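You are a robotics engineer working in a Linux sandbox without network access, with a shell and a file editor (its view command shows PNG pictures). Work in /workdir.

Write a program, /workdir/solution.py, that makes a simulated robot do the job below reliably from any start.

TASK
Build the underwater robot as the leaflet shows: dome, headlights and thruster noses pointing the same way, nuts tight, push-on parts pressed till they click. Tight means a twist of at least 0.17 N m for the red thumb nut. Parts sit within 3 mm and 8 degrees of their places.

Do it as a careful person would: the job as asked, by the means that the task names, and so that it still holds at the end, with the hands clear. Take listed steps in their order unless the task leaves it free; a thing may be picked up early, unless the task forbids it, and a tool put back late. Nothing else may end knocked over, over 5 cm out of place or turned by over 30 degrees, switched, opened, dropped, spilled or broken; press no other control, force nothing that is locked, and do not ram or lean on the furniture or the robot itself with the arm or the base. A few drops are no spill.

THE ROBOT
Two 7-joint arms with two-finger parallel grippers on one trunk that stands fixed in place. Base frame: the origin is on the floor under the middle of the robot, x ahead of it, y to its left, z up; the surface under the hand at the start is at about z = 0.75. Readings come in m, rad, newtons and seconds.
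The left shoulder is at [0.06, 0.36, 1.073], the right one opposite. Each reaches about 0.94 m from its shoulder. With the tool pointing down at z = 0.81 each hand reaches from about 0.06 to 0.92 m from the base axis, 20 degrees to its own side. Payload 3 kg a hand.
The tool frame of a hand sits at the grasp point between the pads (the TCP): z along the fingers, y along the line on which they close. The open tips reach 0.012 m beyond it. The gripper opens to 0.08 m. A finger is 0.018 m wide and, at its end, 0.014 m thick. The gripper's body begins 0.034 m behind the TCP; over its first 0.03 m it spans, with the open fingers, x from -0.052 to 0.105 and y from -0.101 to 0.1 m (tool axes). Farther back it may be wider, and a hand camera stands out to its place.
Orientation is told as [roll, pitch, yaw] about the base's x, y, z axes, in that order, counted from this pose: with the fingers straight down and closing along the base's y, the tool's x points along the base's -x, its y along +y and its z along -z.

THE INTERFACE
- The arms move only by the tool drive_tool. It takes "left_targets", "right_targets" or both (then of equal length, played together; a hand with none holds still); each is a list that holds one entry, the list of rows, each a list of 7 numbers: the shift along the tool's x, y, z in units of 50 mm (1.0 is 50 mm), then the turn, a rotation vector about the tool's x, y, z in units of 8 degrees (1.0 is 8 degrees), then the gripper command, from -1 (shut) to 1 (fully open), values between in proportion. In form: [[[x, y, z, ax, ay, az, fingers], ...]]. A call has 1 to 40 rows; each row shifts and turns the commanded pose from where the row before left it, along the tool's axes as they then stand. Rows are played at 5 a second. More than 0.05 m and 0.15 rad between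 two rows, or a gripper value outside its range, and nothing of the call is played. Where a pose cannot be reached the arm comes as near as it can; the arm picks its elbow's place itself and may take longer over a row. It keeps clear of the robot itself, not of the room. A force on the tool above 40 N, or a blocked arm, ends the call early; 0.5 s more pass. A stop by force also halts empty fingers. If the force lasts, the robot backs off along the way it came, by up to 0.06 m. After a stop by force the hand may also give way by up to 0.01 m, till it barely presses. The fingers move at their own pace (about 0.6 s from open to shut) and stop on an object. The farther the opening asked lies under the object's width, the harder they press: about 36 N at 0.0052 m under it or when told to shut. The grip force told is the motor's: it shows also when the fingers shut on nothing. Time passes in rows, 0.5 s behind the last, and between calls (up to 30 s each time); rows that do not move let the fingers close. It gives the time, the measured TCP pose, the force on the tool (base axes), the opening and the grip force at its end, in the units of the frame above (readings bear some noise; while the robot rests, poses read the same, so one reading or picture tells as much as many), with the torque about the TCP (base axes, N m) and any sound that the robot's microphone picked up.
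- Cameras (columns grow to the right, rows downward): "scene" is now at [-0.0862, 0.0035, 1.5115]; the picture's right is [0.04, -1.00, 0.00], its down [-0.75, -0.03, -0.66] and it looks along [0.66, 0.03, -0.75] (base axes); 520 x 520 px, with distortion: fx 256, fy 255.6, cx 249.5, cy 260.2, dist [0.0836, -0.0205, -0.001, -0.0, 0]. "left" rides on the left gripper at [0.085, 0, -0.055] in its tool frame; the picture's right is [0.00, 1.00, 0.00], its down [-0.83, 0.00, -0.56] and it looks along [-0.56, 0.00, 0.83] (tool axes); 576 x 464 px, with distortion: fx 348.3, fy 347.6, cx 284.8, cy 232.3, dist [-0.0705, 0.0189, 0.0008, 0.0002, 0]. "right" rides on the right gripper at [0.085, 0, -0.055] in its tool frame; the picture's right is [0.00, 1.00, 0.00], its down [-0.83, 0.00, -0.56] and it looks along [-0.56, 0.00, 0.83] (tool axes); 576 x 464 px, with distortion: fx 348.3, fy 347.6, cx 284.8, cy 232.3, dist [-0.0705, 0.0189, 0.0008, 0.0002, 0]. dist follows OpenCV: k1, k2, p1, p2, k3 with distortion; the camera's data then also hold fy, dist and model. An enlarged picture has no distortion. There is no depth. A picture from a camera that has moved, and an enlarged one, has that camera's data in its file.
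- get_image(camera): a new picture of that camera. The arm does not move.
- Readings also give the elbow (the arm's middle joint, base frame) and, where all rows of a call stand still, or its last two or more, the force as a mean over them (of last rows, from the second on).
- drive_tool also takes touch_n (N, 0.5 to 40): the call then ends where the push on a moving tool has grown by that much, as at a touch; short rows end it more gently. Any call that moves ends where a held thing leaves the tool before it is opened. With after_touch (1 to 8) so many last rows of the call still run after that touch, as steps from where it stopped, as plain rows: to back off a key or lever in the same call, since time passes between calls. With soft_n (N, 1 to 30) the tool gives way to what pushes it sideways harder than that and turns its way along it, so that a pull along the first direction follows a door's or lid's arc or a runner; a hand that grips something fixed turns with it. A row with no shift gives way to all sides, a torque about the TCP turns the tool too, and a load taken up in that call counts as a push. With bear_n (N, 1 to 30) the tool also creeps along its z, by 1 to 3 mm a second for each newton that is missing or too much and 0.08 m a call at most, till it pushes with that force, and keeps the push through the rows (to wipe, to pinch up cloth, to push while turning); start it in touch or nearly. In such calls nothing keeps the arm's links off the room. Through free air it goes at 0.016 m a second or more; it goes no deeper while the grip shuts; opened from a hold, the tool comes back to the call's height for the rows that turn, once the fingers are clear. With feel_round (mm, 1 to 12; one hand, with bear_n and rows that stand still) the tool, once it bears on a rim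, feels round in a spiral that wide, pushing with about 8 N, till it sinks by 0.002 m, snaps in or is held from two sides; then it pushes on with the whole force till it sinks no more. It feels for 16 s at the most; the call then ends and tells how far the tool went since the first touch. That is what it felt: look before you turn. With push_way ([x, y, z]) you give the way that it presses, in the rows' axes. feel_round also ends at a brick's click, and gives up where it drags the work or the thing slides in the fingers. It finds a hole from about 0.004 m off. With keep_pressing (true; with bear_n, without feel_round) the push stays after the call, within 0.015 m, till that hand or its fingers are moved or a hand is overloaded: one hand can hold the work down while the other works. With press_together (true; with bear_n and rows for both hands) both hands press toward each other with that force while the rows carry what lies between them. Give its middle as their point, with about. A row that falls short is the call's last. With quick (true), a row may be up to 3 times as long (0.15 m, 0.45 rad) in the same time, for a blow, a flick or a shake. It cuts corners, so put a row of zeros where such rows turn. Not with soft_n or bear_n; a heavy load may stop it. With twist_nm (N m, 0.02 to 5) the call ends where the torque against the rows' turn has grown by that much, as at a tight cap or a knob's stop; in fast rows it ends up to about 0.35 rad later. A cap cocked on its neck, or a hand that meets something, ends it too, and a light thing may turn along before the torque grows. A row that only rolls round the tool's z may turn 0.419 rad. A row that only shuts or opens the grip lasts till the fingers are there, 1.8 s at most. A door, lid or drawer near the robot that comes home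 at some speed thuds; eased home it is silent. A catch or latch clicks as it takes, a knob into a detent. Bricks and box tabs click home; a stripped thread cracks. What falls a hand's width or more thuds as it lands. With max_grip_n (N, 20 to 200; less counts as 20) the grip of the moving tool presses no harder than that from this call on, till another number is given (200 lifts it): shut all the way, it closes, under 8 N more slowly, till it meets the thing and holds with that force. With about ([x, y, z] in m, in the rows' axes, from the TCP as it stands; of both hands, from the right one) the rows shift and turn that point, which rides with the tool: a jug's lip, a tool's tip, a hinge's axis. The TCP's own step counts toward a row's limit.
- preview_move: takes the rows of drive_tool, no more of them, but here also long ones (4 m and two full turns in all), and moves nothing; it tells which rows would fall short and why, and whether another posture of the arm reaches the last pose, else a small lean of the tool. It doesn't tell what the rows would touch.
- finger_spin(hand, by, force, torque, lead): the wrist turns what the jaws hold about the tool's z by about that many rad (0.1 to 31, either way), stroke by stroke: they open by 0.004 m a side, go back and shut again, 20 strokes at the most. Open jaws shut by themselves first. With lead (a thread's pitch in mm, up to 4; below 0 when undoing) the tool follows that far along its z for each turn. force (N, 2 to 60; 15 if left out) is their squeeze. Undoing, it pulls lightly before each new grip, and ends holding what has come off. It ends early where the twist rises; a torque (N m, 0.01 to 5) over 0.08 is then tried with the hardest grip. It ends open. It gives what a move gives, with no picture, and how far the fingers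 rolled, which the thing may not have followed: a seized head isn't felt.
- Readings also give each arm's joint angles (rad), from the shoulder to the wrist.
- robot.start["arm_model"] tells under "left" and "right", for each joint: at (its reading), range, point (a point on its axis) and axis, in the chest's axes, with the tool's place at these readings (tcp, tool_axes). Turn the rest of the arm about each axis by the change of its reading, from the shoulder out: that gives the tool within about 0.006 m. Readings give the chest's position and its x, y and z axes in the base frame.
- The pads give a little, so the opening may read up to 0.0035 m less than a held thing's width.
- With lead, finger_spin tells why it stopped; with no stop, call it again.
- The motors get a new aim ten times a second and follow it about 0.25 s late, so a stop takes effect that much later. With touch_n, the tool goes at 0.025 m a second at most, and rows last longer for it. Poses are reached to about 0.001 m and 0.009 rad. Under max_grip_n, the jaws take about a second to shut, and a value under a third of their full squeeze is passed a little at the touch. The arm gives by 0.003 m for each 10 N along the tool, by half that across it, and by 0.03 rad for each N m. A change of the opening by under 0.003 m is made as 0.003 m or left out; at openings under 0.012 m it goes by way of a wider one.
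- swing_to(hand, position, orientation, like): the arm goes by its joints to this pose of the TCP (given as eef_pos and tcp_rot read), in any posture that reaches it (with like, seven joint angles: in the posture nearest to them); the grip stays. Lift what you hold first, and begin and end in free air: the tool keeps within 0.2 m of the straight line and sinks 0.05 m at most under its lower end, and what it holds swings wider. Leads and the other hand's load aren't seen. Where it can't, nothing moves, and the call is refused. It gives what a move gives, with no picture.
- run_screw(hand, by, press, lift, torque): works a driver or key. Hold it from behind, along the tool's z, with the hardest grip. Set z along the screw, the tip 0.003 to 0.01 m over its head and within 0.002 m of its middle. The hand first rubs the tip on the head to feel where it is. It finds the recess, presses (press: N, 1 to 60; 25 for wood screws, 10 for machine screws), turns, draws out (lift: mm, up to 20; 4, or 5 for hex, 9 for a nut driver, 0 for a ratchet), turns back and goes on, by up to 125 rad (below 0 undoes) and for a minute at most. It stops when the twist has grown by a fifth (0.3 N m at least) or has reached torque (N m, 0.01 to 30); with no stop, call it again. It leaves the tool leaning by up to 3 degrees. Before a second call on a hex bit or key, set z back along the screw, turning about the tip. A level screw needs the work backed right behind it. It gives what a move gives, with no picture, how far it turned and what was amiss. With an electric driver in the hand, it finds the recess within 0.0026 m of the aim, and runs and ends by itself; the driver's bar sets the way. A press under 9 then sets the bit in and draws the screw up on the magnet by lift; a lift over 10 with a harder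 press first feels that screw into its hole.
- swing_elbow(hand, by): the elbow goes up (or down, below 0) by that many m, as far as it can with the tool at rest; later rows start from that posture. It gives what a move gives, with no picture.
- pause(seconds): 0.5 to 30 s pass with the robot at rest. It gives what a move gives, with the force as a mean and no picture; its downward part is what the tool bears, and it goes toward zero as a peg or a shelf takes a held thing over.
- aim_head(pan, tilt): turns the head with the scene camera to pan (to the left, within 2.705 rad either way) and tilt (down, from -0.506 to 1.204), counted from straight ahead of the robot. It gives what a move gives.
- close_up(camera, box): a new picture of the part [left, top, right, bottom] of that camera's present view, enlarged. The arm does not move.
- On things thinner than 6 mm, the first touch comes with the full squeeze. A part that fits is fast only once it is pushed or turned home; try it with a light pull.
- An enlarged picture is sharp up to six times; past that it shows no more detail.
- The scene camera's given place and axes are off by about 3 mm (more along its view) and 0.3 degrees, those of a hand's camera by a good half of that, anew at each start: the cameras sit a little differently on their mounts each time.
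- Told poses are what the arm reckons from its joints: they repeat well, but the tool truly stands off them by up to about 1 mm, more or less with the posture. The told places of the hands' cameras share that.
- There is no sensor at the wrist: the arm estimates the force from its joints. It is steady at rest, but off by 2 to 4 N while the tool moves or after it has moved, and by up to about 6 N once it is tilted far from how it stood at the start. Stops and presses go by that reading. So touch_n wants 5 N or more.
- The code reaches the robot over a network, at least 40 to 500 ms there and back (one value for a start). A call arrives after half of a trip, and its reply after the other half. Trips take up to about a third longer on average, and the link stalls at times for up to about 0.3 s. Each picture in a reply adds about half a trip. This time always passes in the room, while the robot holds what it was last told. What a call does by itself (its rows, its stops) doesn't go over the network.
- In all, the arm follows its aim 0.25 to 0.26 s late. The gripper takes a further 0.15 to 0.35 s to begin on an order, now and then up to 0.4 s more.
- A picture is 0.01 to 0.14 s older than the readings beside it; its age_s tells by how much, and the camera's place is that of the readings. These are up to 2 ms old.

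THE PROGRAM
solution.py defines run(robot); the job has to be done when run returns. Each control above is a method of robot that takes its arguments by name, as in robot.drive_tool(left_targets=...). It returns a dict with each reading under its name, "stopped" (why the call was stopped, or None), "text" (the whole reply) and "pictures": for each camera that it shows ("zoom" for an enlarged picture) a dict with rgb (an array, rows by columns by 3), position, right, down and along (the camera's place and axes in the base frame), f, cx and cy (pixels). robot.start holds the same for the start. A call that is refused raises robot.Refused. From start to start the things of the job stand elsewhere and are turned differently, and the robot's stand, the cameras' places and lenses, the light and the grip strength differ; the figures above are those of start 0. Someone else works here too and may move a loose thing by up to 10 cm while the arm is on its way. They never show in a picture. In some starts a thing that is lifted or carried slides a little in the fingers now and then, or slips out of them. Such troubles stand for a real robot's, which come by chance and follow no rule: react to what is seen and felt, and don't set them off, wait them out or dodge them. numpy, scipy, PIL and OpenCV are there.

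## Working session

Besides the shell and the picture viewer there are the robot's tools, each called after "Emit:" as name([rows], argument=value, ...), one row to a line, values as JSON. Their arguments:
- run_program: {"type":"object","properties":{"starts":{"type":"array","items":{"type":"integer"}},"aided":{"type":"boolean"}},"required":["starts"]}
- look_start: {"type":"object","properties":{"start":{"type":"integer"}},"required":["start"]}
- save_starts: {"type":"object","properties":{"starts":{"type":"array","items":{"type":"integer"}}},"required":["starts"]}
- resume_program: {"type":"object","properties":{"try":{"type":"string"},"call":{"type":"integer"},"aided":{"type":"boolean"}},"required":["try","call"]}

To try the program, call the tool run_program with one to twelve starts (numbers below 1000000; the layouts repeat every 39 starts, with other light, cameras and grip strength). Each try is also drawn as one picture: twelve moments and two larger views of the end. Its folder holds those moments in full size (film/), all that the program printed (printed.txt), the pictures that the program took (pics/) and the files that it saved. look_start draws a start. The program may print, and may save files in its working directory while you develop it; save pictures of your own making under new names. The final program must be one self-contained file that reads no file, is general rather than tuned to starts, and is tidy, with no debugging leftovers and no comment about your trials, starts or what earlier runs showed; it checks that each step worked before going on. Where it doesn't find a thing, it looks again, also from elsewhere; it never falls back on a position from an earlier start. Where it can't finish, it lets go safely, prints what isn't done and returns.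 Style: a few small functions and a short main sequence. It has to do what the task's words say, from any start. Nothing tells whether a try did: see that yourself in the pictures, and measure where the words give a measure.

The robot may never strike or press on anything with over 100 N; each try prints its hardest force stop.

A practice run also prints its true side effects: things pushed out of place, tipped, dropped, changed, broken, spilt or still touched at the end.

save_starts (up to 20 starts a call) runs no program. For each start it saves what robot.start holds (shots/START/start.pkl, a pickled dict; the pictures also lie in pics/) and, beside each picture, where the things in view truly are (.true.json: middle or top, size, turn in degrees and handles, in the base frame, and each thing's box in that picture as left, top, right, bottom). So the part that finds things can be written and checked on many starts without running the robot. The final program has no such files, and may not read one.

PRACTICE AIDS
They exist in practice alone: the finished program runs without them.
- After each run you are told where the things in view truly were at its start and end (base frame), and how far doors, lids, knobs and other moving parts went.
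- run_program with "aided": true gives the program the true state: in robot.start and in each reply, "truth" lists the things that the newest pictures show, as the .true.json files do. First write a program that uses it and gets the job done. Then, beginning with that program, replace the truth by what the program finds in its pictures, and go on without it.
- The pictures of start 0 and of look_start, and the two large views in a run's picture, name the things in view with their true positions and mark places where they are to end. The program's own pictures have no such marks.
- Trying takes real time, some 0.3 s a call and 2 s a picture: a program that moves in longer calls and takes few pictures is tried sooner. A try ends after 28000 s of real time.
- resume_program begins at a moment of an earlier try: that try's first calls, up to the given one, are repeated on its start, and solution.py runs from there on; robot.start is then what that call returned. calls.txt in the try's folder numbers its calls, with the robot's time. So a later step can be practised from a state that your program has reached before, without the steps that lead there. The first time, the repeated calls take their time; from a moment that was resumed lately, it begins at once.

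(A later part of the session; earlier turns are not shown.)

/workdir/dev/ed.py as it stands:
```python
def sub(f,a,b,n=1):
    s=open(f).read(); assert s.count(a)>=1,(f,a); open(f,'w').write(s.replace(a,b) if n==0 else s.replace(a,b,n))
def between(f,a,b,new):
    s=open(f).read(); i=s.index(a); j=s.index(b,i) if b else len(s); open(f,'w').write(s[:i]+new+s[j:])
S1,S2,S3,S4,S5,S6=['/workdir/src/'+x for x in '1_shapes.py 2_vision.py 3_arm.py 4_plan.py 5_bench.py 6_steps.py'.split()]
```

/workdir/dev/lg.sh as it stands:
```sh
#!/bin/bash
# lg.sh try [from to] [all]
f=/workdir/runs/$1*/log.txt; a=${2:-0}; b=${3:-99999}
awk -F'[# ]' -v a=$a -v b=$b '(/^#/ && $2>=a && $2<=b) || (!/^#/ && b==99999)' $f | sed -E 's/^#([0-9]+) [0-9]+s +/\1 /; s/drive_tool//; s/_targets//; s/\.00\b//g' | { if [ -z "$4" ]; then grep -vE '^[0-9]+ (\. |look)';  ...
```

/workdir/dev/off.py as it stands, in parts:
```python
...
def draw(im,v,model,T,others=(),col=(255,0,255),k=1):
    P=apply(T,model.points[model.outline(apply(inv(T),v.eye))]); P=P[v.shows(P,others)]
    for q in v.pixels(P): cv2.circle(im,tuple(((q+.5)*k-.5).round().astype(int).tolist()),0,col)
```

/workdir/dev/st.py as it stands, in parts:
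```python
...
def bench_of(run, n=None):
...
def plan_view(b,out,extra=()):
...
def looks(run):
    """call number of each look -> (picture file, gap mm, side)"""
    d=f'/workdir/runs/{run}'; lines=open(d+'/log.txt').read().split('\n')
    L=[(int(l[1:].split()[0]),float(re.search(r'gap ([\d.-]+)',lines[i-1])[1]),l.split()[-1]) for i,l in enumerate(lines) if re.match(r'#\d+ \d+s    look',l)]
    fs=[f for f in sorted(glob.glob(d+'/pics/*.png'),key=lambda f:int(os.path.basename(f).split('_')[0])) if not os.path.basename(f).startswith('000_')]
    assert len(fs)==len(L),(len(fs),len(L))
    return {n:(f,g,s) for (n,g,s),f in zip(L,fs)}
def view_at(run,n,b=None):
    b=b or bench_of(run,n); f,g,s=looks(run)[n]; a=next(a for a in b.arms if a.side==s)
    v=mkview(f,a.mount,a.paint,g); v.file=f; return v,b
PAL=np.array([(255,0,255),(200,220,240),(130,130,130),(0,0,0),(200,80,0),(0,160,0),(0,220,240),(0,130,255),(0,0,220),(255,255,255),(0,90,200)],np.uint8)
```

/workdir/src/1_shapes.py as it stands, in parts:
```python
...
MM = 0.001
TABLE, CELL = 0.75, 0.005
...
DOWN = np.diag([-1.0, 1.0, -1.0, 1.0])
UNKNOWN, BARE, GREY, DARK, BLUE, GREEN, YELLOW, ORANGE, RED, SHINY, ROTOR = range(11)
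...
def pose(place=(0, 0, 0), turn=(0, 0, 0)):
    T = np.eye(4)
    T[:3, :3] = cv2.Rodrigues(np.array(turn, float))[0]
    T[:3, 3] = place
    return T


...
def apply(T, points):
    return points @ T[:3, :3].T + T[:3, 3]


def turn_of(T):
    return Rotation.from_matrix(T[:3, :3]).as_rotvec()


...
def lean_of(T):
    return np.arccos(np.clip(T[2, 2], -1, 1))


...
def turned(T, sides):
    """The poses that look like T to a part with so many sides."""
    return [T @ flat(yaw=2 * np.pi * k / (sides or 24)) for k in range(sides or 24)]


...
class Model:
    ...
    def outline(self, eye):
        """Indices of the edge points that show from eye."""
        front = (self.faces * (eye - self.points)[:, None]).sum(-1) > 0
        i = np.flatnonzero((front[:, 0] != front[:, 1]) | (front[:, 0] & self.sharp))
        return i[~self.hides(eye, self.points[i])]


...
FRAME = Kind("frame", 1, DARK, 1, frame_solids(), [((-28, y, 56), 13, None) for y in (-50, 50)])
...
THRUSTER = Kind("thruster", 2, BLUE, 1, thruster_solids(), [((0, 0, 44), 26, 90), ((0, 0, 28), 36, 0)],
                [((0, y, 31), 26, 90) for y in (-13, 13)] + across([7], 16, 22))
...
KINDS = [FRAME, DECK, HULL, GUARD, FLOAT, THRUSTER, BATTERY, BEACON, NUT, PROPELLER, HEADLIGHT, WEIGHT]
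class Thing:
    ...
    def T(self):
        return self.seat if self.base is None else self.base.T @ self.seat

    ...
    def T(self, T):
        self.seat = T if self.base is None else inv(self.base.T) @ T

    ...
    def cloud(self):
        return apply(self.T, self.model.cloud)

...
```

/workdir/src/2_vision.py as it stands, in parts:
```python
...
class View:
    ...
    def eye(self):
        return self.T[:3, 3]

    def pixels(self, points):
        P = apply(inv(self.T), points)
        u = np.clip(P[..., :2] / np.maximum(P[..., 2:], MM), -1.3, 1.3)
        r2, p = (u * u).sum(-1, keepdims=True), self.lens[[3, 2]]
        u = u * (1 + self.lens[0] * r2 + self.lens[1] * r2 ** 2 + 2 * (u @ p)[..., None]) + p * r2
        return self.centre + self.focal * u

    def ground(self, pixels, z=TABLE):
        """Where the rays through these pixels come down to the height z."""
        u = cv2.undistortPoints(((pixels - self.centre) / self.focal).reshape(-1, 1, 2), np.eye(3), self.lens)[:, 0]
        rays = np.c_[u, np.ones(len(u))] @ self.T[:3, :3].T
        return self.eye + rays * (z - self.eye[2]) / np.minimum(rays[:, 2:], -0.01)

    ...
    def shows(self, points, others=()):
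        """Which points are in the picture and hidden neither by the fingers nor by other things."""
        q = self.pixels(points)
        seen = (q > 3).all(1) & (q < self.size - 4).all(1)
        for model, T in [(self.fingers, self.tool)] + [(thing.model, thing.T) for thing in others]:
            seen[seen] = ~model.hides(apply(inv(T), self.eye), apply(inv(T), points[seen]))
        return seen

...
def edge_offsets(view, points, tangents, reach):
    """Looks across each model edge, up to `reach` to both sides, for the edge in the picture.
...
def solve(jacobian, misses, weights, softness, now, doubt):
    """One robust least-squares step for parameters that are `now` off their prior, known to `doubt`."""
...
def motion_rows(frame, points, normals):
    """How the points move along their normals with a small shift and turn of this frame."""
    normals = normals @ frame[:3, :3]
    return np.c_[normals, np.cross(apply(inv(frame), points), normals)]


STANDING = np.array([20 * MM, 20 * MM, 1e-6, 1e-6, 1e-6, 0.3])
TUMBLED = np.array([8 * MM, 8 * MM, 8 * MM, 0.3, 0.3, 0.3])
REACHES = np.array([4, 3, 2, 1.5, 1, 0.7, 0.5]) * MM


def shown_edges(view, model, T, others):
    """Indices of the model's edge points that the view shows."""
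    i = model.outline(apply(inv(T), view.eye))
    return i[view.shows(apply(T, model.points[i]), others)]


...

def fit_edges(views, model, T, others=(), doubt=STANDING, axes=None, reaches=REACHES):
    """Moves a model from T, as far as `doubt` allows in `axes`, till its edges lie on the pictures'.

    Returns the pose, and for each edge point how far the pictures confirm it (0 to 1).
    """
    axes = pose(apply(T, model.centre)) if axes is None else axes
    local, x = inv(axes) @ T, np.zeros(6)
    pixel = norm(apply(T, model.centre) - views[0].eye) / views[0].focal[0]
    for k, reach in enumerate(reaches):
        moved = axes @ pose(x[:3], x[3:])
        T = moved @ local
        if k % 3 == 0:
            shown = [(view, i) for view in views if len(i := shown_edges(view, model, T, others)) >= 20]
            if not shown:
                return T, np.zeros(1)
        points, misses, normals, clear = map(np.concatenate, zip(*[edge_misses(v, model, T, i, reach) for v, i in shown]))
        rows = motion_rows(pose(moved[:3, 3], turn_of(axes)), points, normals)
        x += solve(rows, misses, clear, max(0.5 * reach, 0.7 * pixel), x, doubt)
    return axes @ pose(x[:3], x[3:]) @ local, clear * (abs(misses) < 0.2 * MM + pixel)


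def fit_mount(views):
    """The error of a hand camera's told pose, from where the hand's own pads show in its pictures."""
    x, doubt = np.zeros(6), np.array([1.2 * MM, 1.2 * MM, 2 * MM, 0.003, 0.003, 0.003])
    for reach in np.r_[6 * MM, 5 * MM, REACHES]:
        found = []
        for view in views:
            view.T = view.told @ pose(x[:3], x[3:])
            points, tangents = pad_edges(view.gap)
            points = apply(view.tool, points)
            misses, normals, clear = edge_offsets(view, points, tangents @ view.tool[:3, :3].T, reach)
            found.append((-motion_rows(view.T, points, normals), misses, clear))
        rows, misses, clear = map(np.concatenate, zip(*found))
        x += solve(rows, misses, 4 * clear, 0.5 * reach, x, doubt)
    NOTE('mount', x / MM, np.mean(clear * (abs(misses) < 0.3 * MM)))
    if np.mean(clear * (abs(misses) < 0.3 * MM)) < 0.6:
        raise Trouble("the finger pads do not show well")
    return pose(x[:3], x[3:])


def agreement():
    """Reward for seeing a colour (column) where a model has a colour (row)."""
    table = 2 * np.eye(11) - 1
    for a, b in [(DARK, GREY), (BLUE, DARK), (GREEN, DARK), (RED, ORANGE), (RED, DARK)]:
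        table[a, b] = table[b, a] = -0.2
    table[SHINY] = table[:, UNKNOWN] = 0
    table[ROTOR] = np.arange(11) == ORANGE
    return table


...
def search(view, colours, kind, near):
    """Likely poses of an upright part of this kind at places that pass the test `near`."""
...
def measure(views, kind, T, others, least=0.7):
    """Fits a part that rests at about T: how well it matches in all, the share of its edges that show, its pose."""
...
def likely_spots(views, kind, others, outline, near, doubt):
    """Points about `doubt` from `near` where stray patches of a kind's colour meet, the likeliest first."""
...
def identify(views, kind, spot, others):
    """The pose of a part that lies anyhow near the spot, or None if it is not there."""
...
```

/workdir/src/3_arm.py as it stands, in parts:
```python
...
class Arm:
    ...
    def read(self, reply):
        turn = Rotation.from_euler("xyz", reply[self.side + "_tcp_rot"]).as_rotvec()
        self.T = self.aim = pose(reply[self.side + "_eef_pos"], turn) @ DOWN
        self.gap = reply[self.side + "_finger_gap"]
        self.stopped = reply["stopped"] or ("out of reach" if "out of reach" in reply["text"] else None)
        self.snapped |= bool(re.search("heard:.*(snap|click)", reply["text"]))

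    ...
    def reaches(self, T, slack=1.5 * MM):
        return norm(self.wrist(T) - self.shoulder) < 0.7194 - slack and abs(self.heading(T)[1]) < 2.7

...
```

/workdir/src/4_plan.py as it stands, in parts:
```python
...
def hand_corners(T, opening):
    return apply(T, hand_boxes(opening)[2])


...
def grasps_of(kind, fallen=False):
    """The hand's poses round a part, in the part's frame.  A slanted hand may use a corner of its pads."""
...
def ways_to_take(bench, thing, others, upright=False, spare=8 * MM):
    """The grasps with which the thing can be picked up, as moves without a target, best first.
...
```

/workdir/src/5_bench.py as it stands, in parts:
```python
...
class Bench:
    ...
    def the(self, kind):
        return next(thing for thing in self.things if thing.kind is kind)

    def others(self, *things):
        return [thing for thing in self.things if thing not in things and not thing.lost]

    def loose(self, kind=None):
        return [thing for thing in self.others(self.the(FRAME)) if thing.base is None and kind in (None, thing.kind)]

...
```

```bash
cd /workdir; for s in 2 3 7 8; do echo == $s; grep -E "DROPPED|RECOVERED|FAILED|identified|spot" runs/021_start$s/log.txt | sed -E 's/^#([0-9]+) [0-9]+s +/\1 /; s/\.00\b//g' | cut -c1-110 | awk '/identified|DROPPED|RECOV|FAILED/' | head -32; done; cat dev/off.py; ls /tmp/*.py
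```

```text
== 2
44 DROPPED headlight
69 identified headlight [591.05 -316.75 757.59] lean 78.10 match 0.70 edges 0.79
107 identified headlight [638.94 -391.24 750.69] lean 2.11 match 0.72 edges 0.74
107 RECOVERED headlight
115 DROPPED battery pack
140 identified battery pack [805.94 -409.34 785.50] lean 170.68 match 0.85 edges 0.60
149 identified battery pack [804.46 -409.56 785.63] lean 169.74 match 0.82 edges 0.67
188 identified battery pack [800.51 -417.21 764.99] lean 90.53 match 0.87 edges 0.76
227 identified battery pack [806.21 -415.12 766.27] lean 91.97 match 0.93 edges 0.78
265 identified battery pack [833.14 -419.53 765.70] lean 90.77 match 0.84 edges 0.68
305 identified battery pack [817.13 -419.46 751.32] lean 0.45 match 0.82 edges 0.72
305 RECOVERED battery pack
313 DROPPED propeller guard
337 identified propeller guard [657.32 192.96 747.17] lean 0.53 match 0.73 edges 0.74
337 RECOVERED propeller guard
344 FAILED propeller the left arm was stopped on its way: out of reach
== 3
44 DROPPED headlight
69 identified battery pack [795.84 -417.21 750.78] lean 4.22 match 0.84 edges 0.61
78 identified headlight [737 -111.64 750.09] lean 82.16 match 0.18 edges 0.61
205 FAILED headlight there is no way to move the headlight
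215 DROPPED battery pack
240 identified battery pack [820.45 -421.16 764.47] lean 92.19 match 0.88 edges 0.68
280 identified battery pack [790.22 -436.37 750.73] lean 1.08 match 0.86 edges 0.71
280 RECOVERED battery pack
290 DROPPED propeller guard
316 identified propeller guard [698.86 164.84 748.67] lean 1.56 match 0.70 edges 0.66
316 RECOVERED propeller guard
326 DROPPED propeller
351 identified propeller [568.10 -358.68 762.83] lean 111.25 match 0.78 edges 0.67
390 identified propeller [628.20 -368.43 762.36] lean 114.39 match 0.83 edges 0.72
428 identified propeller [632.91 -365.76 763.35] lean 115.27 match 0.78 edges 0.66
466 identified propeller [621 -367.08 762.62] lean 123.58 match 0.70 edges 0.68
593 FAILED propeller there is no way to move the propeller
604 DROPPED pressure hull
630 identified pressure hull [837.54 -324.72 750.29] lean 1.49 match 0.87 edges 0.67
630 RECOVERED pressure hull
== 7
44 DROPPED thruster
69 identified thruster [556.85 -50.85 755.49] lean 69.17 match 0.80 edges 0.71
161 identified thruster [819 -432.22 748.16] lean 0.68 match 0.83 edges 0.83
161 RECOVERED thruster
169 DROPPED beacon
194 identified beacon [411.03 -599.80 758.85] lean 151.61 match -0.30 edges 0.04
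203 identified beacon [369.04 -577.90 793.20] lean 155.25 match -0.28 edges 0.07
212 identified beacon [437.13 -635.12 732.10] lean 90.07 match -0.34 edges 0.12
238 identified beacon [362.89 -608.12 793.56] lean 136.67 match -0.34 edges 0.10
247 identified beacon [369.06 -623.39 790.45] lean 146.97 match -0.28 edges 0.05
256 identified beacon [366.90 -600.75 805.50] lean 152 match -0.30 edges 0.10
282 identified beacon [769.90 -228.97 721.82] lean 27.12 match -0.02 edges 0.48
291 identified beacon [772.07 -210.46 718.58] lean 17.81 match 0.03 edges 0.66
418 FAILED beacon there is no way to move the beacon
426 DROPPED float
452 identified float [677.36 240.55 781.18] lean 178.47 match 0.87 edges 0.69
491 identified float [625.31 240.67 748.37] lean 0.21 match 0.90 edges 0.64
491 RECOVERED float
501 DROPPED thumb nut
525 identified thumb nut [653.82 5.22 760.18] lean 84.59 match 0.72 edges 0.65
579 identified thumb nut [605.31 40.51 767.80] lean 178.51 match 0.86 edges 0.71
618 identified thumb nut [610.46 44.96 767.55] lean 178.31 match 0.81 edges 0.56
627 identified thumb nut [603.91 48.77 767.39] lean 143.31 match 0.71 edges 0.54
636 identified thumb nut [614.45 45.47 765.44] lean 145.68 match 0.76 edges 0.56
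662 identified thumb nut [610.50 44.66 767.17] lean 179.19 match 0.85 edges 0.70
701 identified thumb nut [610.31 45.46 767.61] lean 178.29 match 0.80 edges 0.56
710 identified thumb nut [614.64 47.34 765.16] lean 137.30 match 0.74 edges 0.55
719 identified thumb nut [611.29 38.38 766.99] lean 130.02 match 0.72 edges 0.59
745 identified thumb nut [610.67 45.47 768.30] lean 178.82 match 0.82 edges 0.60
754 identified thumb nut [610.57 44.54 767.72] lean 177.27 match 0.83 edges 0.67
794 identified thumb nut [607.52 45.70 767.17] lean 174.57 match 0.82 edges 0.60
803 identified thumb nut [607.54 45.40 766.11] lean 173.30 match 0.80 edges 0.55
== 8
46 DROPPED thruster
72 identified thruster [683 65.11 759.84] lean 78 match 0.70 edges 0.72
200 FAILED thruster there is no way to move the thruster
210 DROPPED beacon
235 identified beacon [668.16 -241.42 760.53] lean 90.67 match 0.87 edges 0.78
244 identified propeller [680.70 -212.50 750.94] lean 0.09 match 0.90 edges 0.77
283 identified beacon [654.95 -384.69 749.74] lean 0.24 match 0.85 edges 0.90
283 RECOVERED beacon
293 DROPPED float
319 identified float [660.39 495.47 770.81] lean 88.64 match 0.95 edges 0.81
359 identified float [685.31 555.45 779.15] lean 179.73 match 0.97 edges 0.94
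398 identified float [686.57 586.13 770.01] lean 89.69 match 0.96 edges 0.95
437 identified float [684.85 555.14 779.22] lean 179.41 match 0.97 edges 0.92
474 identified float [673.13 560.38 746.88] lean 0.74 match 0.97 edges 0.96
474 RECOVERED float
483 FAILED thumb nut the right arm was stopped on its way: stopped in row 27 (right hand): the force on the to
492 DROPPED ballast weight
527 identified thumb nut [665 -225.91 766.24] lean 177.81 match 0.72 edges 0.87
538 identified ballast weight [656.44 84.93 777.05] lean 59.05 match -0.11 edges 0.34
549 identified ballast weight [655.35 -201.34 746.33] lean 3.12 match 0.57 edges 0.51
560 identified ballast weight [616.16 99.91 748.71] lean 86.02 match 0.22 edges 0.35
587 identified ballast weight [655.97 -201.96 745.40] lean 2.21 match 0.57 edges 0.52
598 identified ballast weight [611.84 78.60 755.50] lean 85.81 match 0.15 edges 0.30
607 identified ballast weight [610.20 183.24 757.39] lean 41.27 match 0.04 edges 0.55
634 identified ballast weight [652.27 -208.88 747.77] lean 19.80 match 0.60 edges 0.49
643 identified ballast weight [715.45 -79.29 763.74] lean 16.50 match 0.14 edges 0.43
654 identified ballast weight [712.58 49.56 884.45] lean 53.27 match 0.22 edges 0.46
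680 identified ballast weight [613.68 87.12 755.79] lean 79.73 match 0.36 edges 0.33
691 identified ballast weight [657.22 -200.67 740.87] lean 8.08 match 0.64 edges 0.50
702 identified ballast weight [581.46 47.23 730.49] lean 22.37 match -0.06 edges 0.52
729 identified ballast weight [653.85 -200.86 740.93] lean 2.89 match 0.68 edges 0.50
740 identified ballast weight [666.35 104.89 757.72] lean 55.44 match -0.46 edges 0.39
import sys,time,glob,json,pickle; sys.path.insert(0,'/workdir/dev')
from util import load
def NOTE(*a): pass
exec(''.join(open(f).read() for f in sorted(glob.glob('/workdir/src/*.py'))))
np.set_printoptions(precision=2,suppress=True,linewidth=160)
CAMT=np.eye(4); CAMT[:3,:3]=np.c_[[0,1,0],[-.828,0,-.5605],[-.5605,0,.828]]; CAMT[:3,3]=[.085,0,-.055]
def mkview(f,mount=np.eye(4),paint=None,gap=80):
    p=load(f); told=pose(p['position'],turn_of(np.c_[p['right'],p['down'],p['along']]))
    return View(p,mount,told@inv(CAMT),gap*MM,paint)
def draw(im,v,model,T,others=(),col=(255,0,255),k=1):
    P=apply(T,model.points[model.outline(apply(inv(T),v.eye))]); P=P[v.shows(P,others)]
    for q in v.pixels(P): cv2.circle(im,tuple(((q+.5)*k-.5).round().astype(int).tolist()),0,col)
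/tmp/e1.py
/tmp/t.py
```

```bash
cd /workdir; cat > /tmp/ed1.py <<'EOF'
exec(open('/workdir/dev/ed.py').read())
between(S2,'def shown_edges','def fit_mount','''def fit_edges(views, model, T, others=(), doubt=STANDING, axes=None, reaches=REACHES):
    """Moves a model from T, as far as `doubt` allows in `axes`, till its edges lie on the pictures'.

    Of several views each may be a little off, as the arm's readings are.
    Returns the pose, and for each edge point how far the pictures confirm it (0 to 1).
    """
    axes = pose(apply(T, model.centre)) if axes is None else axes
    doubt = np.r_[doubt, np.full(3 * len(views), VIEW_SLACK if len(views) > 1 else 1e-6)]
    local, x, shown = inv(axes) @ T, np.zeros(len(doubt)), {}
    pixel = norm(apply(T, model.centre) - views[0].eye) / views[0].focal[0]
    for k, reach in enumerate(reaches):
        moved, found = axes @ pose(x[:3], x[3:6]), []
        for view, offset, own in zip(views, x[6:].reshape(-1, 3), np.eye(len(views))):
            seen = pose(offset) @ moved @ local
            if k % 3 == 0:
                i = model.outline(apply(inv(seen), view.eye))
                shown[view] = i[view.shows(apply(seen, model.points[i]), others)]
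            if len(i := shown[view]) >= 20:
                points = apply(seen, model.points[i])
                misses, normals, clear = edge_offsets(view, points, model.tangents[i] @ seen[:3, :3].T, reach)
                rows = motion_rows(pose(moved[:3, 3], turn_of(axes)), points, normals)
                found.append((np.c_[rows, np.kron(own, normals)], misses, clear))
        if not found:
            return T, np.zeros(1)
        rows, misses, clear = map(np.concatenate, zip(*found))
        x += solve(rows, misses, clear, max(0.5 * reach, 0.7 * pixel), x, doubt)
    return axes @ pose(x[:3], x[3:6]) @ local, clear * (abs(misses) < 0.2 * MM + pixel)


''')
sub(S2,'REACHES = np.array','VIEW_SLACK = 0.2 * MM\nREACHES = np.array')
EOF
python3 /tmp/ed1.py; cat /tmp/t.py; grep -h "nose" runs/021_start*/log.txt | cut -c1-100
```

```text
exec(open('dev/dry.py').read())
from collections import Counter
b=survey_bench(14); t=b.the(HULL); print(t.T[:3,3],np.degrees(yaw_of(t.T))); pts=np.zeros((1,3)); C=Counter(); arm=b.arms[0]; L=[]
for g in grasps_of(HULL):
    T=t.T@g.T; d=norm(arm.wrist(T)-arm.shoulder)-.7194
    corners=hand_corners(T,g.width+8*MM); behind = corners[:, 0] - max(0.885, T[0, 3] + 0.045) - 0.3 * (corners[:, 2] - TABLE)
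    L.append((round(d/MM,1),round((corners[:,2].min()-TABLE)/MM,1),round(behind.max()/MM),round(np.degrees(lean_of(g.T@DOWN))),(g.T[:3,3]/MM).round().tolist(),round(arm.heading(T)[1],1)))
for l in [l for l in sorted(L) if l[1]>-3][:14]: print(*l)
#27 97s nose [0.75 0.69 0.63 0.65]
#36 123s nose [0.70 0.67 0.64 0.62]
#27 95s nose [0.71 0.67 0.63 0.65]
#36 119s nose [0.69 0.67 0.62 0.64]
#27 95s nose [0.70 0.60 0.61 0.58]
#36 119s nose [0.68 0.63 0.60 0.60]
#27 96s nose [0.72 0.80 0.83 0.83]
#36 121s nose [0.74 0.76 0.67 0.67]
```

```bash
cd /workdir; cat > /tmp/t.py <<'EOF'
exec(open('dev/st.py').read())
for run in ['021_start2','021_start3','021_start7','021_start8']:
    L=sorted(looks(run)); log=open(f'runs/{run}/log.txt').read()
    fin=bench_of(run,[n for n in L if n>37][0])
    for n in [int(x) for x in re.findall(r'#(\d+) \d+s nose',log)][:2]:
        ns=[m for m in L if m<=n][-3:]; b=bench_of(run,n); vs=[view_at(run,m,b)[0] for m in ns]
        at=vs[0].ground(vs[0].centre[None],TABLE+.025)[0]
        t=min((t for t in fin.others() if t.kind is THRUSTER),key=lambda t:norm(t.middle-at)); out=[]
        for VIEW_SLACK in np.array([1e-3,.1,.2,.4,1])*MM:
            f=[measure(vs,THRUSTER,e,b.others()) for e in turned(t.T,2)]
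            out.append(f'{f[0].score:.2f}/{f[0].edges:.2f} {f[1].score:.2f}/{f[1].edges:.2f}')
        f=[np.mean([measure([v],THRUSTER,e,b.others()).score for v in vs]) for e in turned(t.T,2)]
        print(run,n,' | '.join(out),' single',np.array(f))
EOF
time python3 /tmp/t.py
```

```text
021_start2 27 0.75/0.69 0.63/0.64 | 0.75/0.69 0.63/0.65 | 0.75/0.79 0.67/0.75 | 0.80/0.94 0.71/0.88 | 0.81/0.95 0.71/0.89  single [0.83 0.72]
021_start2 36 0.70/0.66 0.64/0.62 | 0.71/0.67 0.64/0.62 | 0.72/0.68 0.65/0.66 | 0.79/0.88 0.71/0.79 | 0.79/0.92 0.71/0.83  single [0.81 0.74]
021_start3 27 0.71/0.67 0.65/0.63 | 0.71/0.71 0.66/0.64 | 0.74/0.80 0.69/0.75 | 0.76/0.92 0.72/0.88 | 0.76/0.94 0.74/0.89  single [0.8  0.74]
021_start3 36 0.69/0.67 0.62/0.65 | 0.70/0.68 0.65/0.65 | 0.72/0.76 0.69/0.70 | 0.75/0.90 0.72/0.83 | 0.76/0.92 0.73/0.84  single [0.8  0.75]
021_start7 27 0.70/0.60 0.61/0.59 | 0.70/0.60 0.62/0.58 | 0.72/0.66 0.62/0.65 | 0.78/0.79 0.66/0.77 | 0.78/0.86 0.67/0.81  single [0.79 0.7 ]
021_start7 36 0.68/0.63 0.59/0.57 | 0.67/0.63 0.61/0.56 | 0.71/0.72 0.63/0.66 | 0.74/0.79 0.65/0.73 | 0.76/0.87 0.67/0.81  single [0.76 0.67]
021_start8 27 0.83/0.82 0.72/0.80 | 0.84/0.83 0.72/0.81 | 0.84/0.83 0.72/0.79 | 0.84/0.84 0.73/0.81 | 0.82/0.87 0.73/0.83  single [0.85 0.73]
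021_start8 36 0.74/0.76 0.67/0.68 | 0.74/0.76 0.67/0.68 | 0.75/0.78 0.67/0.69 | 0.77/0.83 0.69/0.75 | 0.77/0.86 0.70/0.79  single [0.76 0.68]
real	0m15.086s
user	0m15.150s
sys	0m0.136s
```

```bash
cd /workdir; sed -i 's/VIEW_SLACK = 0.2 \* MM/VIEW_SLACK = 0.5 * MM/' src/2_vision.py; cat > /tmp/t.py <<'EOF'
exec(open('dev/st.py').read())
rows=[]
for run,k in [('021_start3',1),('021_start3',0),('021_start8',1)]:
    L=sorted(looks(run)); log=open(f'runs/{run}/log.txt').read()
    fin=bench_of(run,[n for n in L if n>37][0])
    n=[int(x) for x in re.findall(r'#(\d+) \d+s nose',log)][k]
    ns=[m for m in L if m<=n][-3:]; b=bench_of(run,n); vs=[view_at(run,m,b)[0] for m in ns]
    at=vs[0].ground(vs[0].centre[None],TABLE+.025)[0]
    t=min((t for t in fin.others() if t.kind is THRUSTER),key=lambda t:norm(t.middle-at)); r=[]
    for v in vs:
        c=v.pixels(t.middle).astype(int); sl=np.s_[c[1]-55:c[1]+55,c[0]-55:c[0]+55]
        r+=[cv2.resize(cv2.imread(v.file)[sl],None,fx=2,fy=2,interpolation=cv2.INTER_CUBIC),cv2.resize(PAL[v.colours][sl],None,fx=2,fy=2,interpolation=0)]
    rows.append(np.hstack(r))
cv2.imwrite('/tmp/a.png',np.vstack(rows))
EOF
python3 /tmp/t.py
```

```text
(no output)
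```

View /tmp/a.png

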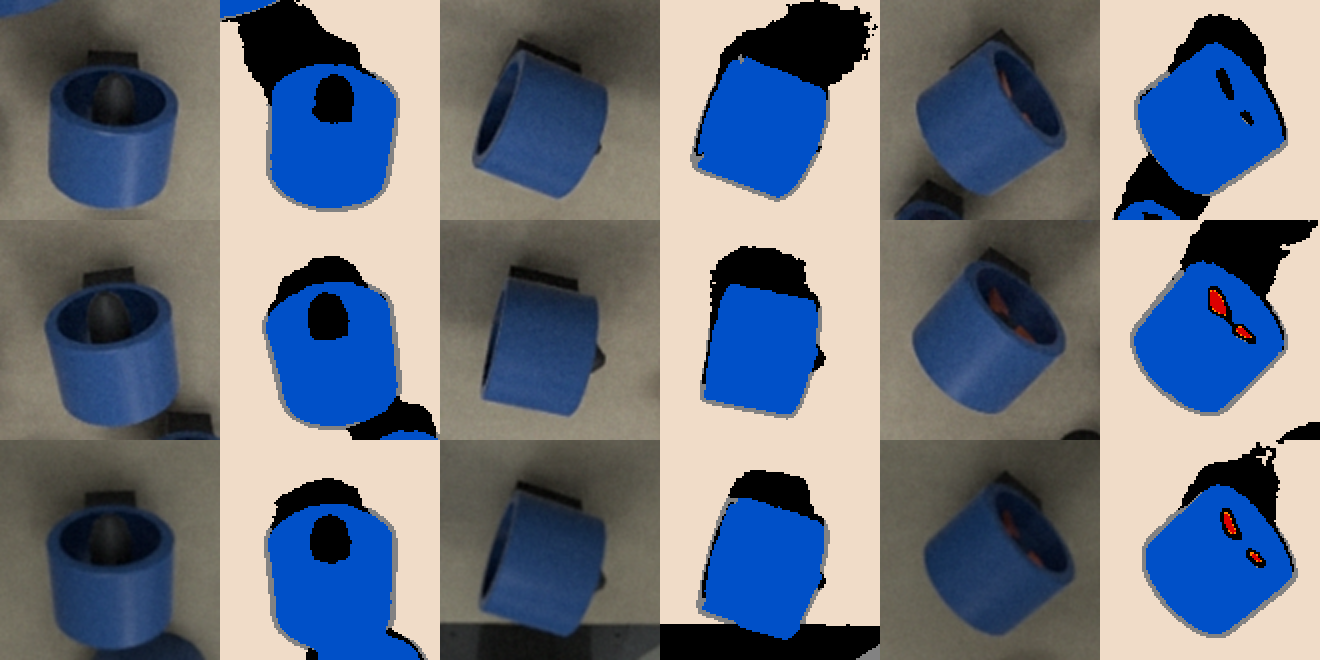

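```bash
cd /workdir; cat > /tmp/ed1.py <<'EOF'
exec(open('/workdir/dev/ed.py').read())
sub(S2,'table[ROTOR] = np.arange(11) == ORANGE','table[ROTOR] = np.isin(range(11), (ORANGE, RED))')
EOF
python3 /tmp/ed1.py
cat > dev/idt.py <<'EOF'
"""idt.py run:call ...  re-runs identify on logged close views and draws the result"""
exec(open('/workdir/dev/st.py').read())
def NOTE(*a):
    if a[0]=='identified': print('   ',*[f'{x:.2f}' if isinstance(x,float) else x for x in a[1:]])
rows=[]
for arg in sys.argv[2:]:
    run,n=arg.split(':'); n=int(n); log=open(f'runs/{run}/log.txt').read()
    m=re.search(rf'#{n} \d+s identified (.*?) \[(.*?)\] (.*)',log); kind=next(k for k in KINDS if k.name==m[1]); print(arg,m[2],m[3])
    ns=[x for x in sorted(looks(run)) if x<=n][-3:]; b=bench_of(run,n); vs=[view_at(run,x,b)[0] for x in ns]
    A=[np.eye(3)-np.outer(v.T[:3,2],v.T[:3,2]) for v in vs]; spot=np.linalg.solve(sum(A),sum(a@v.eye for a,v in zip(A,vs)))
    t0=time.time(); spot=next(likely_spots(vs,kind,b.others(),b.outline,spot,0.06),spot); T=identify(vs,kind,spot,b.others()); print('    ',f'{time.time()-t0:.0f}s'); r=[]
    for v in vs:
        h=int(kind.model.radius*1.7*v.focal[0]/norm(spot-v.eye)); c=v.pixels(spot if T is None else apply(T,kind.model.centre)).astype(int); k=110/h
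        im=cv2.resize(cv2.imread(v.file),None,fx=k,fy=k,interpolation=cv2.INTER_CUBIC)
        if T is not None: draw(im,v,kind.model,T,b.others(),k=k)
        r.append(cv2.getRectSubPix(im,(220,220),tuple((c*k).tolist())))
    rows.append(np.hstack(r))
rows+=[rows[0]*0]*(len(rows)%2)
cv2.imwrite(sys.argv[1],np.vstack([np.hstack(rows[i:i+2]) for i in range(0,len(rows),2)]))
EOF
(python3 dev/idt.py /tmp/a.png 021_start3:69 021_start3:78 021_start3:351 021_start7:452 021_start7:525 021_start7:618 021_start7:710 021_start2:140 > /tmp/a.txt &
python3 dev/idt.py /tmp/b.png 021_start8:72 021_start8:527 021_start8:538 021_start8:549 021_start8:560 021_start8:680 021_start8:691 021_start7:291 > /tmp/b.txt; wait); cat /tmp/a.txt /tmp/b.txt
```

```text
021_start3:69 795.84 -417.21 750.78 lean 4.22 match 0.84 edges 0.61
    battery pack [ 794.64 -415.96  750.03] lean 0.21 match 0.83 edges 0.87636614
     21s
021_start3:78 737.00 -111.64 750.09 lean 82.16 match 0.18 edges 0.61
    headlight [ 736.96 -111.62  749.95] lean 82.33 match 0.16 edges 0.62322444
     38s
021_start3:351 568.10 -358.68 762.83 lean 111.25 match 0.78 edges 0.67
    propeller [ 567.96 -358.65  762.95] lean 113.81 match 0.78 edges 0.8055084
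     13s
021_start7:452 677.36 240.55 781.18 lean 178.47 match 0.87 edges 0.69
    float [677.01 240.05 748.55] lean 1.11 match 0.91 edges 0.9272468
     12s
021_start7:525 653.82 5.22 760.18 lean 84.59 match 0.72 edges 0.65
    thumb nut [652.36   5.37 761.21] lean 89.26 match 0.75 edges 0.82293636
     8s
021_start7:618 610.46 44.96 767.55 lean 178.31 match 0.81 edges 0.56
    thumb nut [610.22  44.54 748.12] lean 0.92 match 0.78 edges 0.8321996
     7s
021_start7:710 614.64 47.34 765.16 lean 137.30 match 0.74 edges 0.55
    thumb nut [610.14  44.42 748.59] lean 1.71 match 0.80 edges 0.8243243
     7s
021_start2:140 805.94 -409.34 785.50 lean 170.68 match 0.85 edges 0.60
    battery pack [ 805.86 -409.5   784.94] lean 171.04 match 0.86 edges 0.93673545
     13s
021_start8:72 683.00 65.11 759.84 lean 78.00 match 0.70 edges 0.72
    thruster [683.6   65.31 759.24] lean 78.12 match 0.67 edges 0.95132905
     40s
021_start8:527 665.00 -225.91 766.24 lean 177.81 match 0.72 edges 0.87
    thumb nut [ 664.82 -226.13  766.41] lean 176.76 match 0.73 edges 0.88654876
     9s
021_start8:538 656.44 84.93 777.05 lean 59.05 match -0.11 edges 0.34
    ballast weight [685.    81.53 752.27] lean 69.29 match -0.06 edges 0.35738608
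     10s
021_start8:549 655.35 -201.34 746.33 lean 3.12 match 0.57 edges 0.51
    ballast weight [ 655.96 -201.02  746.4 ] lean 0.94 match 0.55 edges 0.52370036
     8s
021_start8:560 616.16 99.91 748.71 lean 86.02 match 0.22 edges 0.35
    ballast weight [615.24  99.27 747.99] lean 88.37 match 0.27 edges 0.35230312
     9s
021_start8:680 613.68 87.12 755.79 lean 79.73 match 0.36 edges 0.33
    ballast weight [613.55  86.73 755.66] lean 79.68 match 0.23 edges 0.32928315
     10s
021_start8:691 657.22 -200.67 740.87 lean 8.08 match 0.64 edges 0.50
    ballast weight [ 648.51 -203.28  745.17] lean 9.44 match 0.66 edges 0.533875
     7s
021_start7:291 772.07 -210.46 718.58 lean 17.81 match 0.03 edges 0.66
    beacon [ 771.58 -211.04  718.82] lean 16.00 match -0.01 edges 0.6873664
     8s
```

View /tmp/a.png

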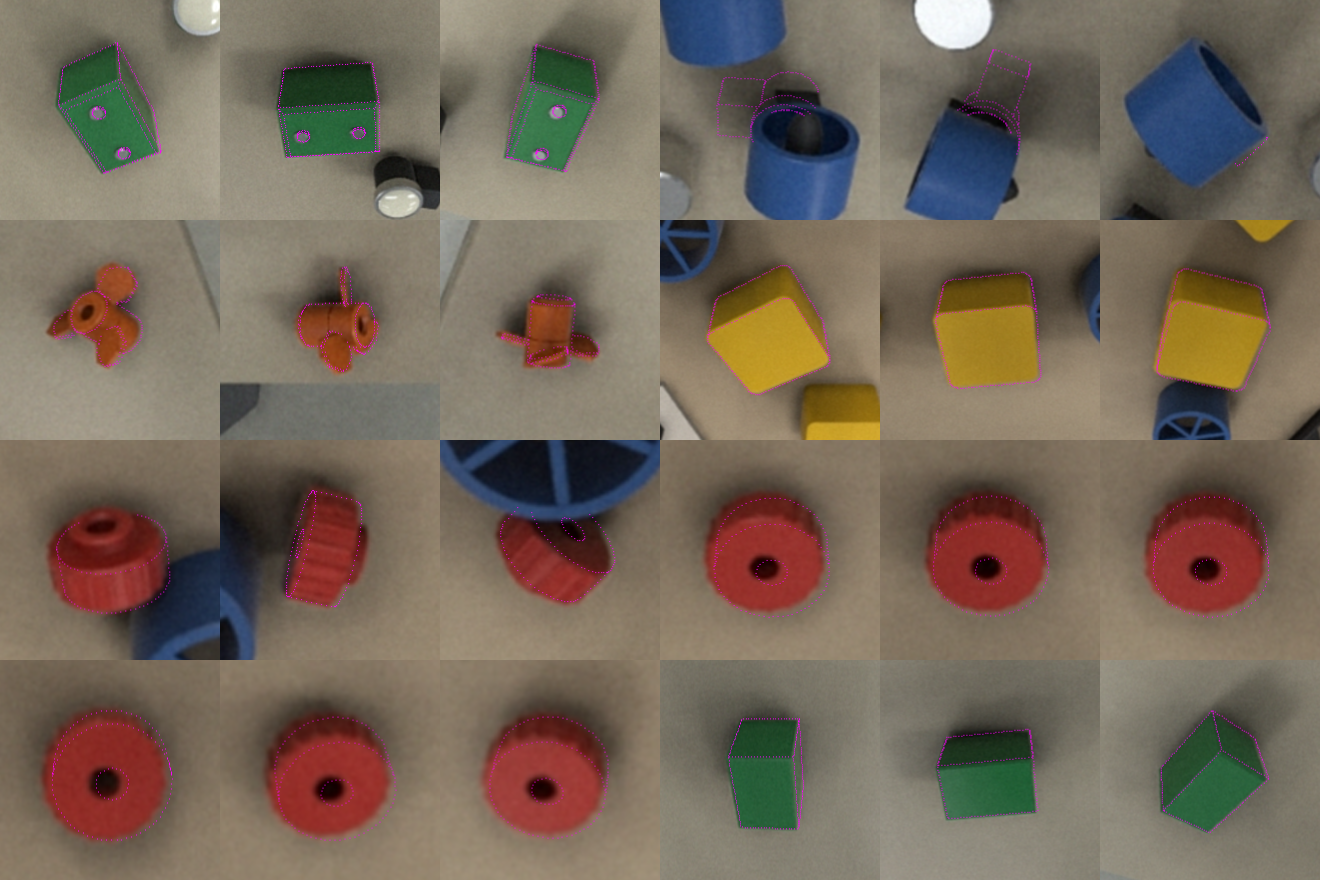

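View /tmp/b.png

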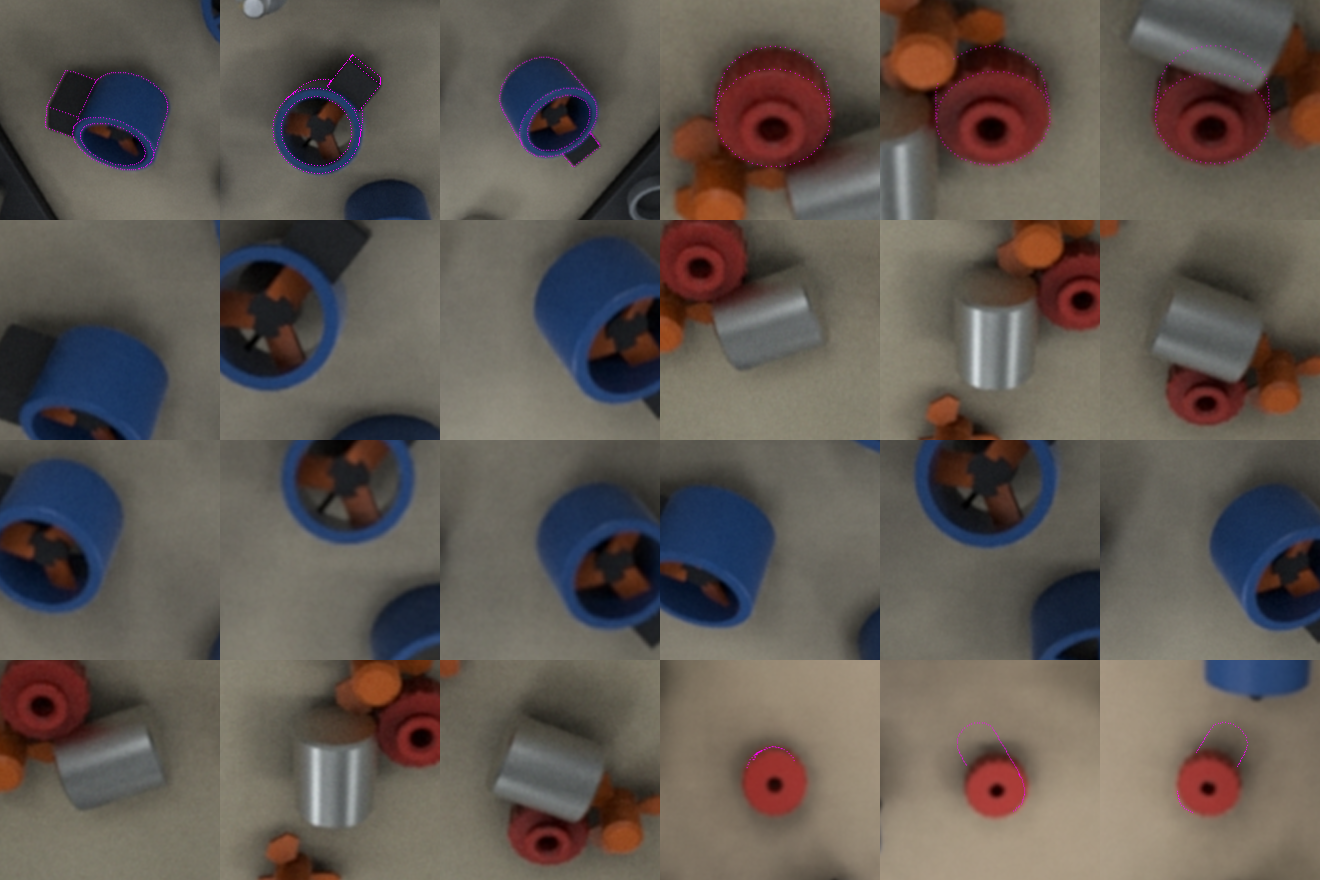

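```bash
cd /workdir; dev/lg.sh 021_start8 72 200 | grep -v "seen\|mount\|overview" | head -30; cat > /tmp/t.py <<'EOF'
exec(open('dev/st.py').read())
L=sorted(looks('021_start8')); n=[x for x in L if x>72][0]
b=bench_of('021_start8',n); t=[t for t in b.loose() if t.fallen][0]; print(t.kind.name,t.middle,(t.cloud[:,2].min()-TABLE)/MM)
plan_view(b,'/tmp/a.png')
print(len(grasps_of(t.kind,True)),len(ways_to_take(b,t,b.others(t))),len(ways_to_take(b,t,[b.the(FRAME)])),len(ways_to_take(b,t,[])))
for w in ways_to_take(b,t,b.others(t))[:10]: print(w.arm.side,w.cost,w.grasp.width,np.degrees(lean_of(t.T@w.grasp.T@DOWN)),np.degrees(lean_of(w.grasp.T@DOWN)))
EOF
python3 /tmp/t.py
```

```text
72 spot [655 85 758] 0.98
72 identified thruster [683 65.11 759.84] lean 78 match 0.70 edges 0.72
72 > move_aside thruster@[683 65.11 759.84]-18.54 lean 78
72 TROUBLE there is no way to move the thruster
88 > move_aside thruster@[683 65.11 759.84]-18.54 lean 78
88 TROUBLE there is no way to move the thruster
104 > move_aside thruster@[683 65.11 759.84]-18.54 lean 78
104 TROUBLE there is no way to move the thruster
120 > move_aside thruster@[683 65.11 759.84]-18.54 lean 78
120 TROUBLE there is no way to move the thruster
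136 > move_aside thruster@[683 65.11 759.84]-18.54 lean 78
136 TROUBLE there is no way to move the thruster
152 > move_aside thruster@[683 65.11 759.84]-18.54 lean 78
152 TROUBLE there is no way to move the thruster
168 > move_aside thruster@[683 65.11 759.84]-18.54 lean 78
168 TROUBLE there is no way to move the thruster
184 > move_aside thruster@[683 65.11 759.84]-18.54 lean 78
184 TROUBLE there is no way to move the thruster
200 > move_aside thruster@[683 65.11 759.84]-18.54 lean 78
200 TROUBLE there is no way to move the thruster
200 FAILED thruster there is no way to move the thruster
200 > take beacon@[710.47 -166.63 750]0 right cost 1.1 tilt 0 w 18 to [670 -300 750] lean 0
thruster [0.67 0.08 0.77] -2.8297346616834584
1170 0 0 0
```

View /tmp/a.png

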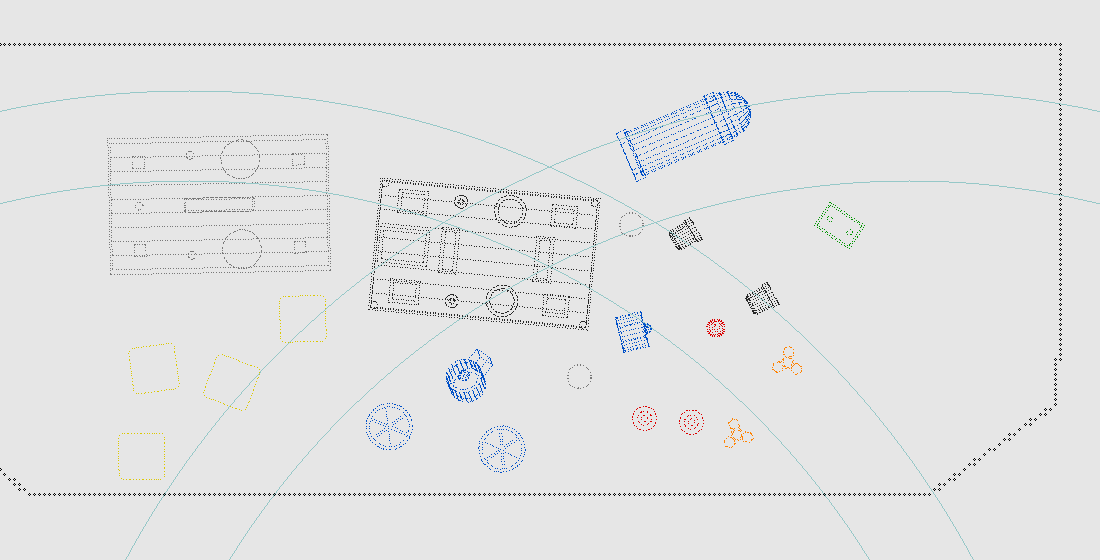

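```bash
cd /workdir; cat > /tmp/t.py <<'EOF'
exec(open('dev/st.py').read())
L=sorted(looks('021_start8')); n=[x for x in L if x>72][0]
b=bench_of('021_start8',n); t=[t for t in b.loose() if t.fallen][0]; print(t.T)
R=[]
for g in grasps_of(t.kind,True):
    T=t.T@g.T
    if -T[2,2]>.53: R.append((round((hand_corners(T,g.width+8*MM)[:,2].min()-TABLE)/MM,1),g.width,round(np.degrees(lean_of(T@DOWN))),[bool(a.reaches(T)) for a in b.arms]))
for r in sorted(R)[::-1][:12]: print(r)
EOF
python3 /tmp/t.py
```

```text
[[ 0.37  0.53 -0.76  0.68]
 [ 0.15  0.78  0.61  0.07]
 [ 0.92 -0.34  0.21  0.76]
 [ 0.    0.    0.    1.  ]]
(np.float64(0.7), 0.036000000000000004, 20, [False, True])
(np.float64(0.7), 0.036000000000000004, 20, [False, True])
(np.float64(0.6), 0.036000000000000004, 20, [False, True])
(np.float64(0.6), 0.036000000000000004, 20, [False, True])
(np.float64(0.4), 0.036000000000000004, 20, [False, True])
(np.float64(0.4), 0.036000000000000004, 20, [False, True])
(np.float64(0.3), 0.036000000000000004, 21, [False, True])
(np.float64(0.3), 0.036000000000000004, 21, [False, True])
(np.float64(0.1), 0.036000000000000004, 23, [False, True])
(np.float64(0.1), 0.036000000000000004, 23, [False, True])
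(np.float64(-0.0), 0.036000000000000004, 23, [False, True])
(np.float64(-0.0), 0.036000000000000004, 23, [False, True])
```

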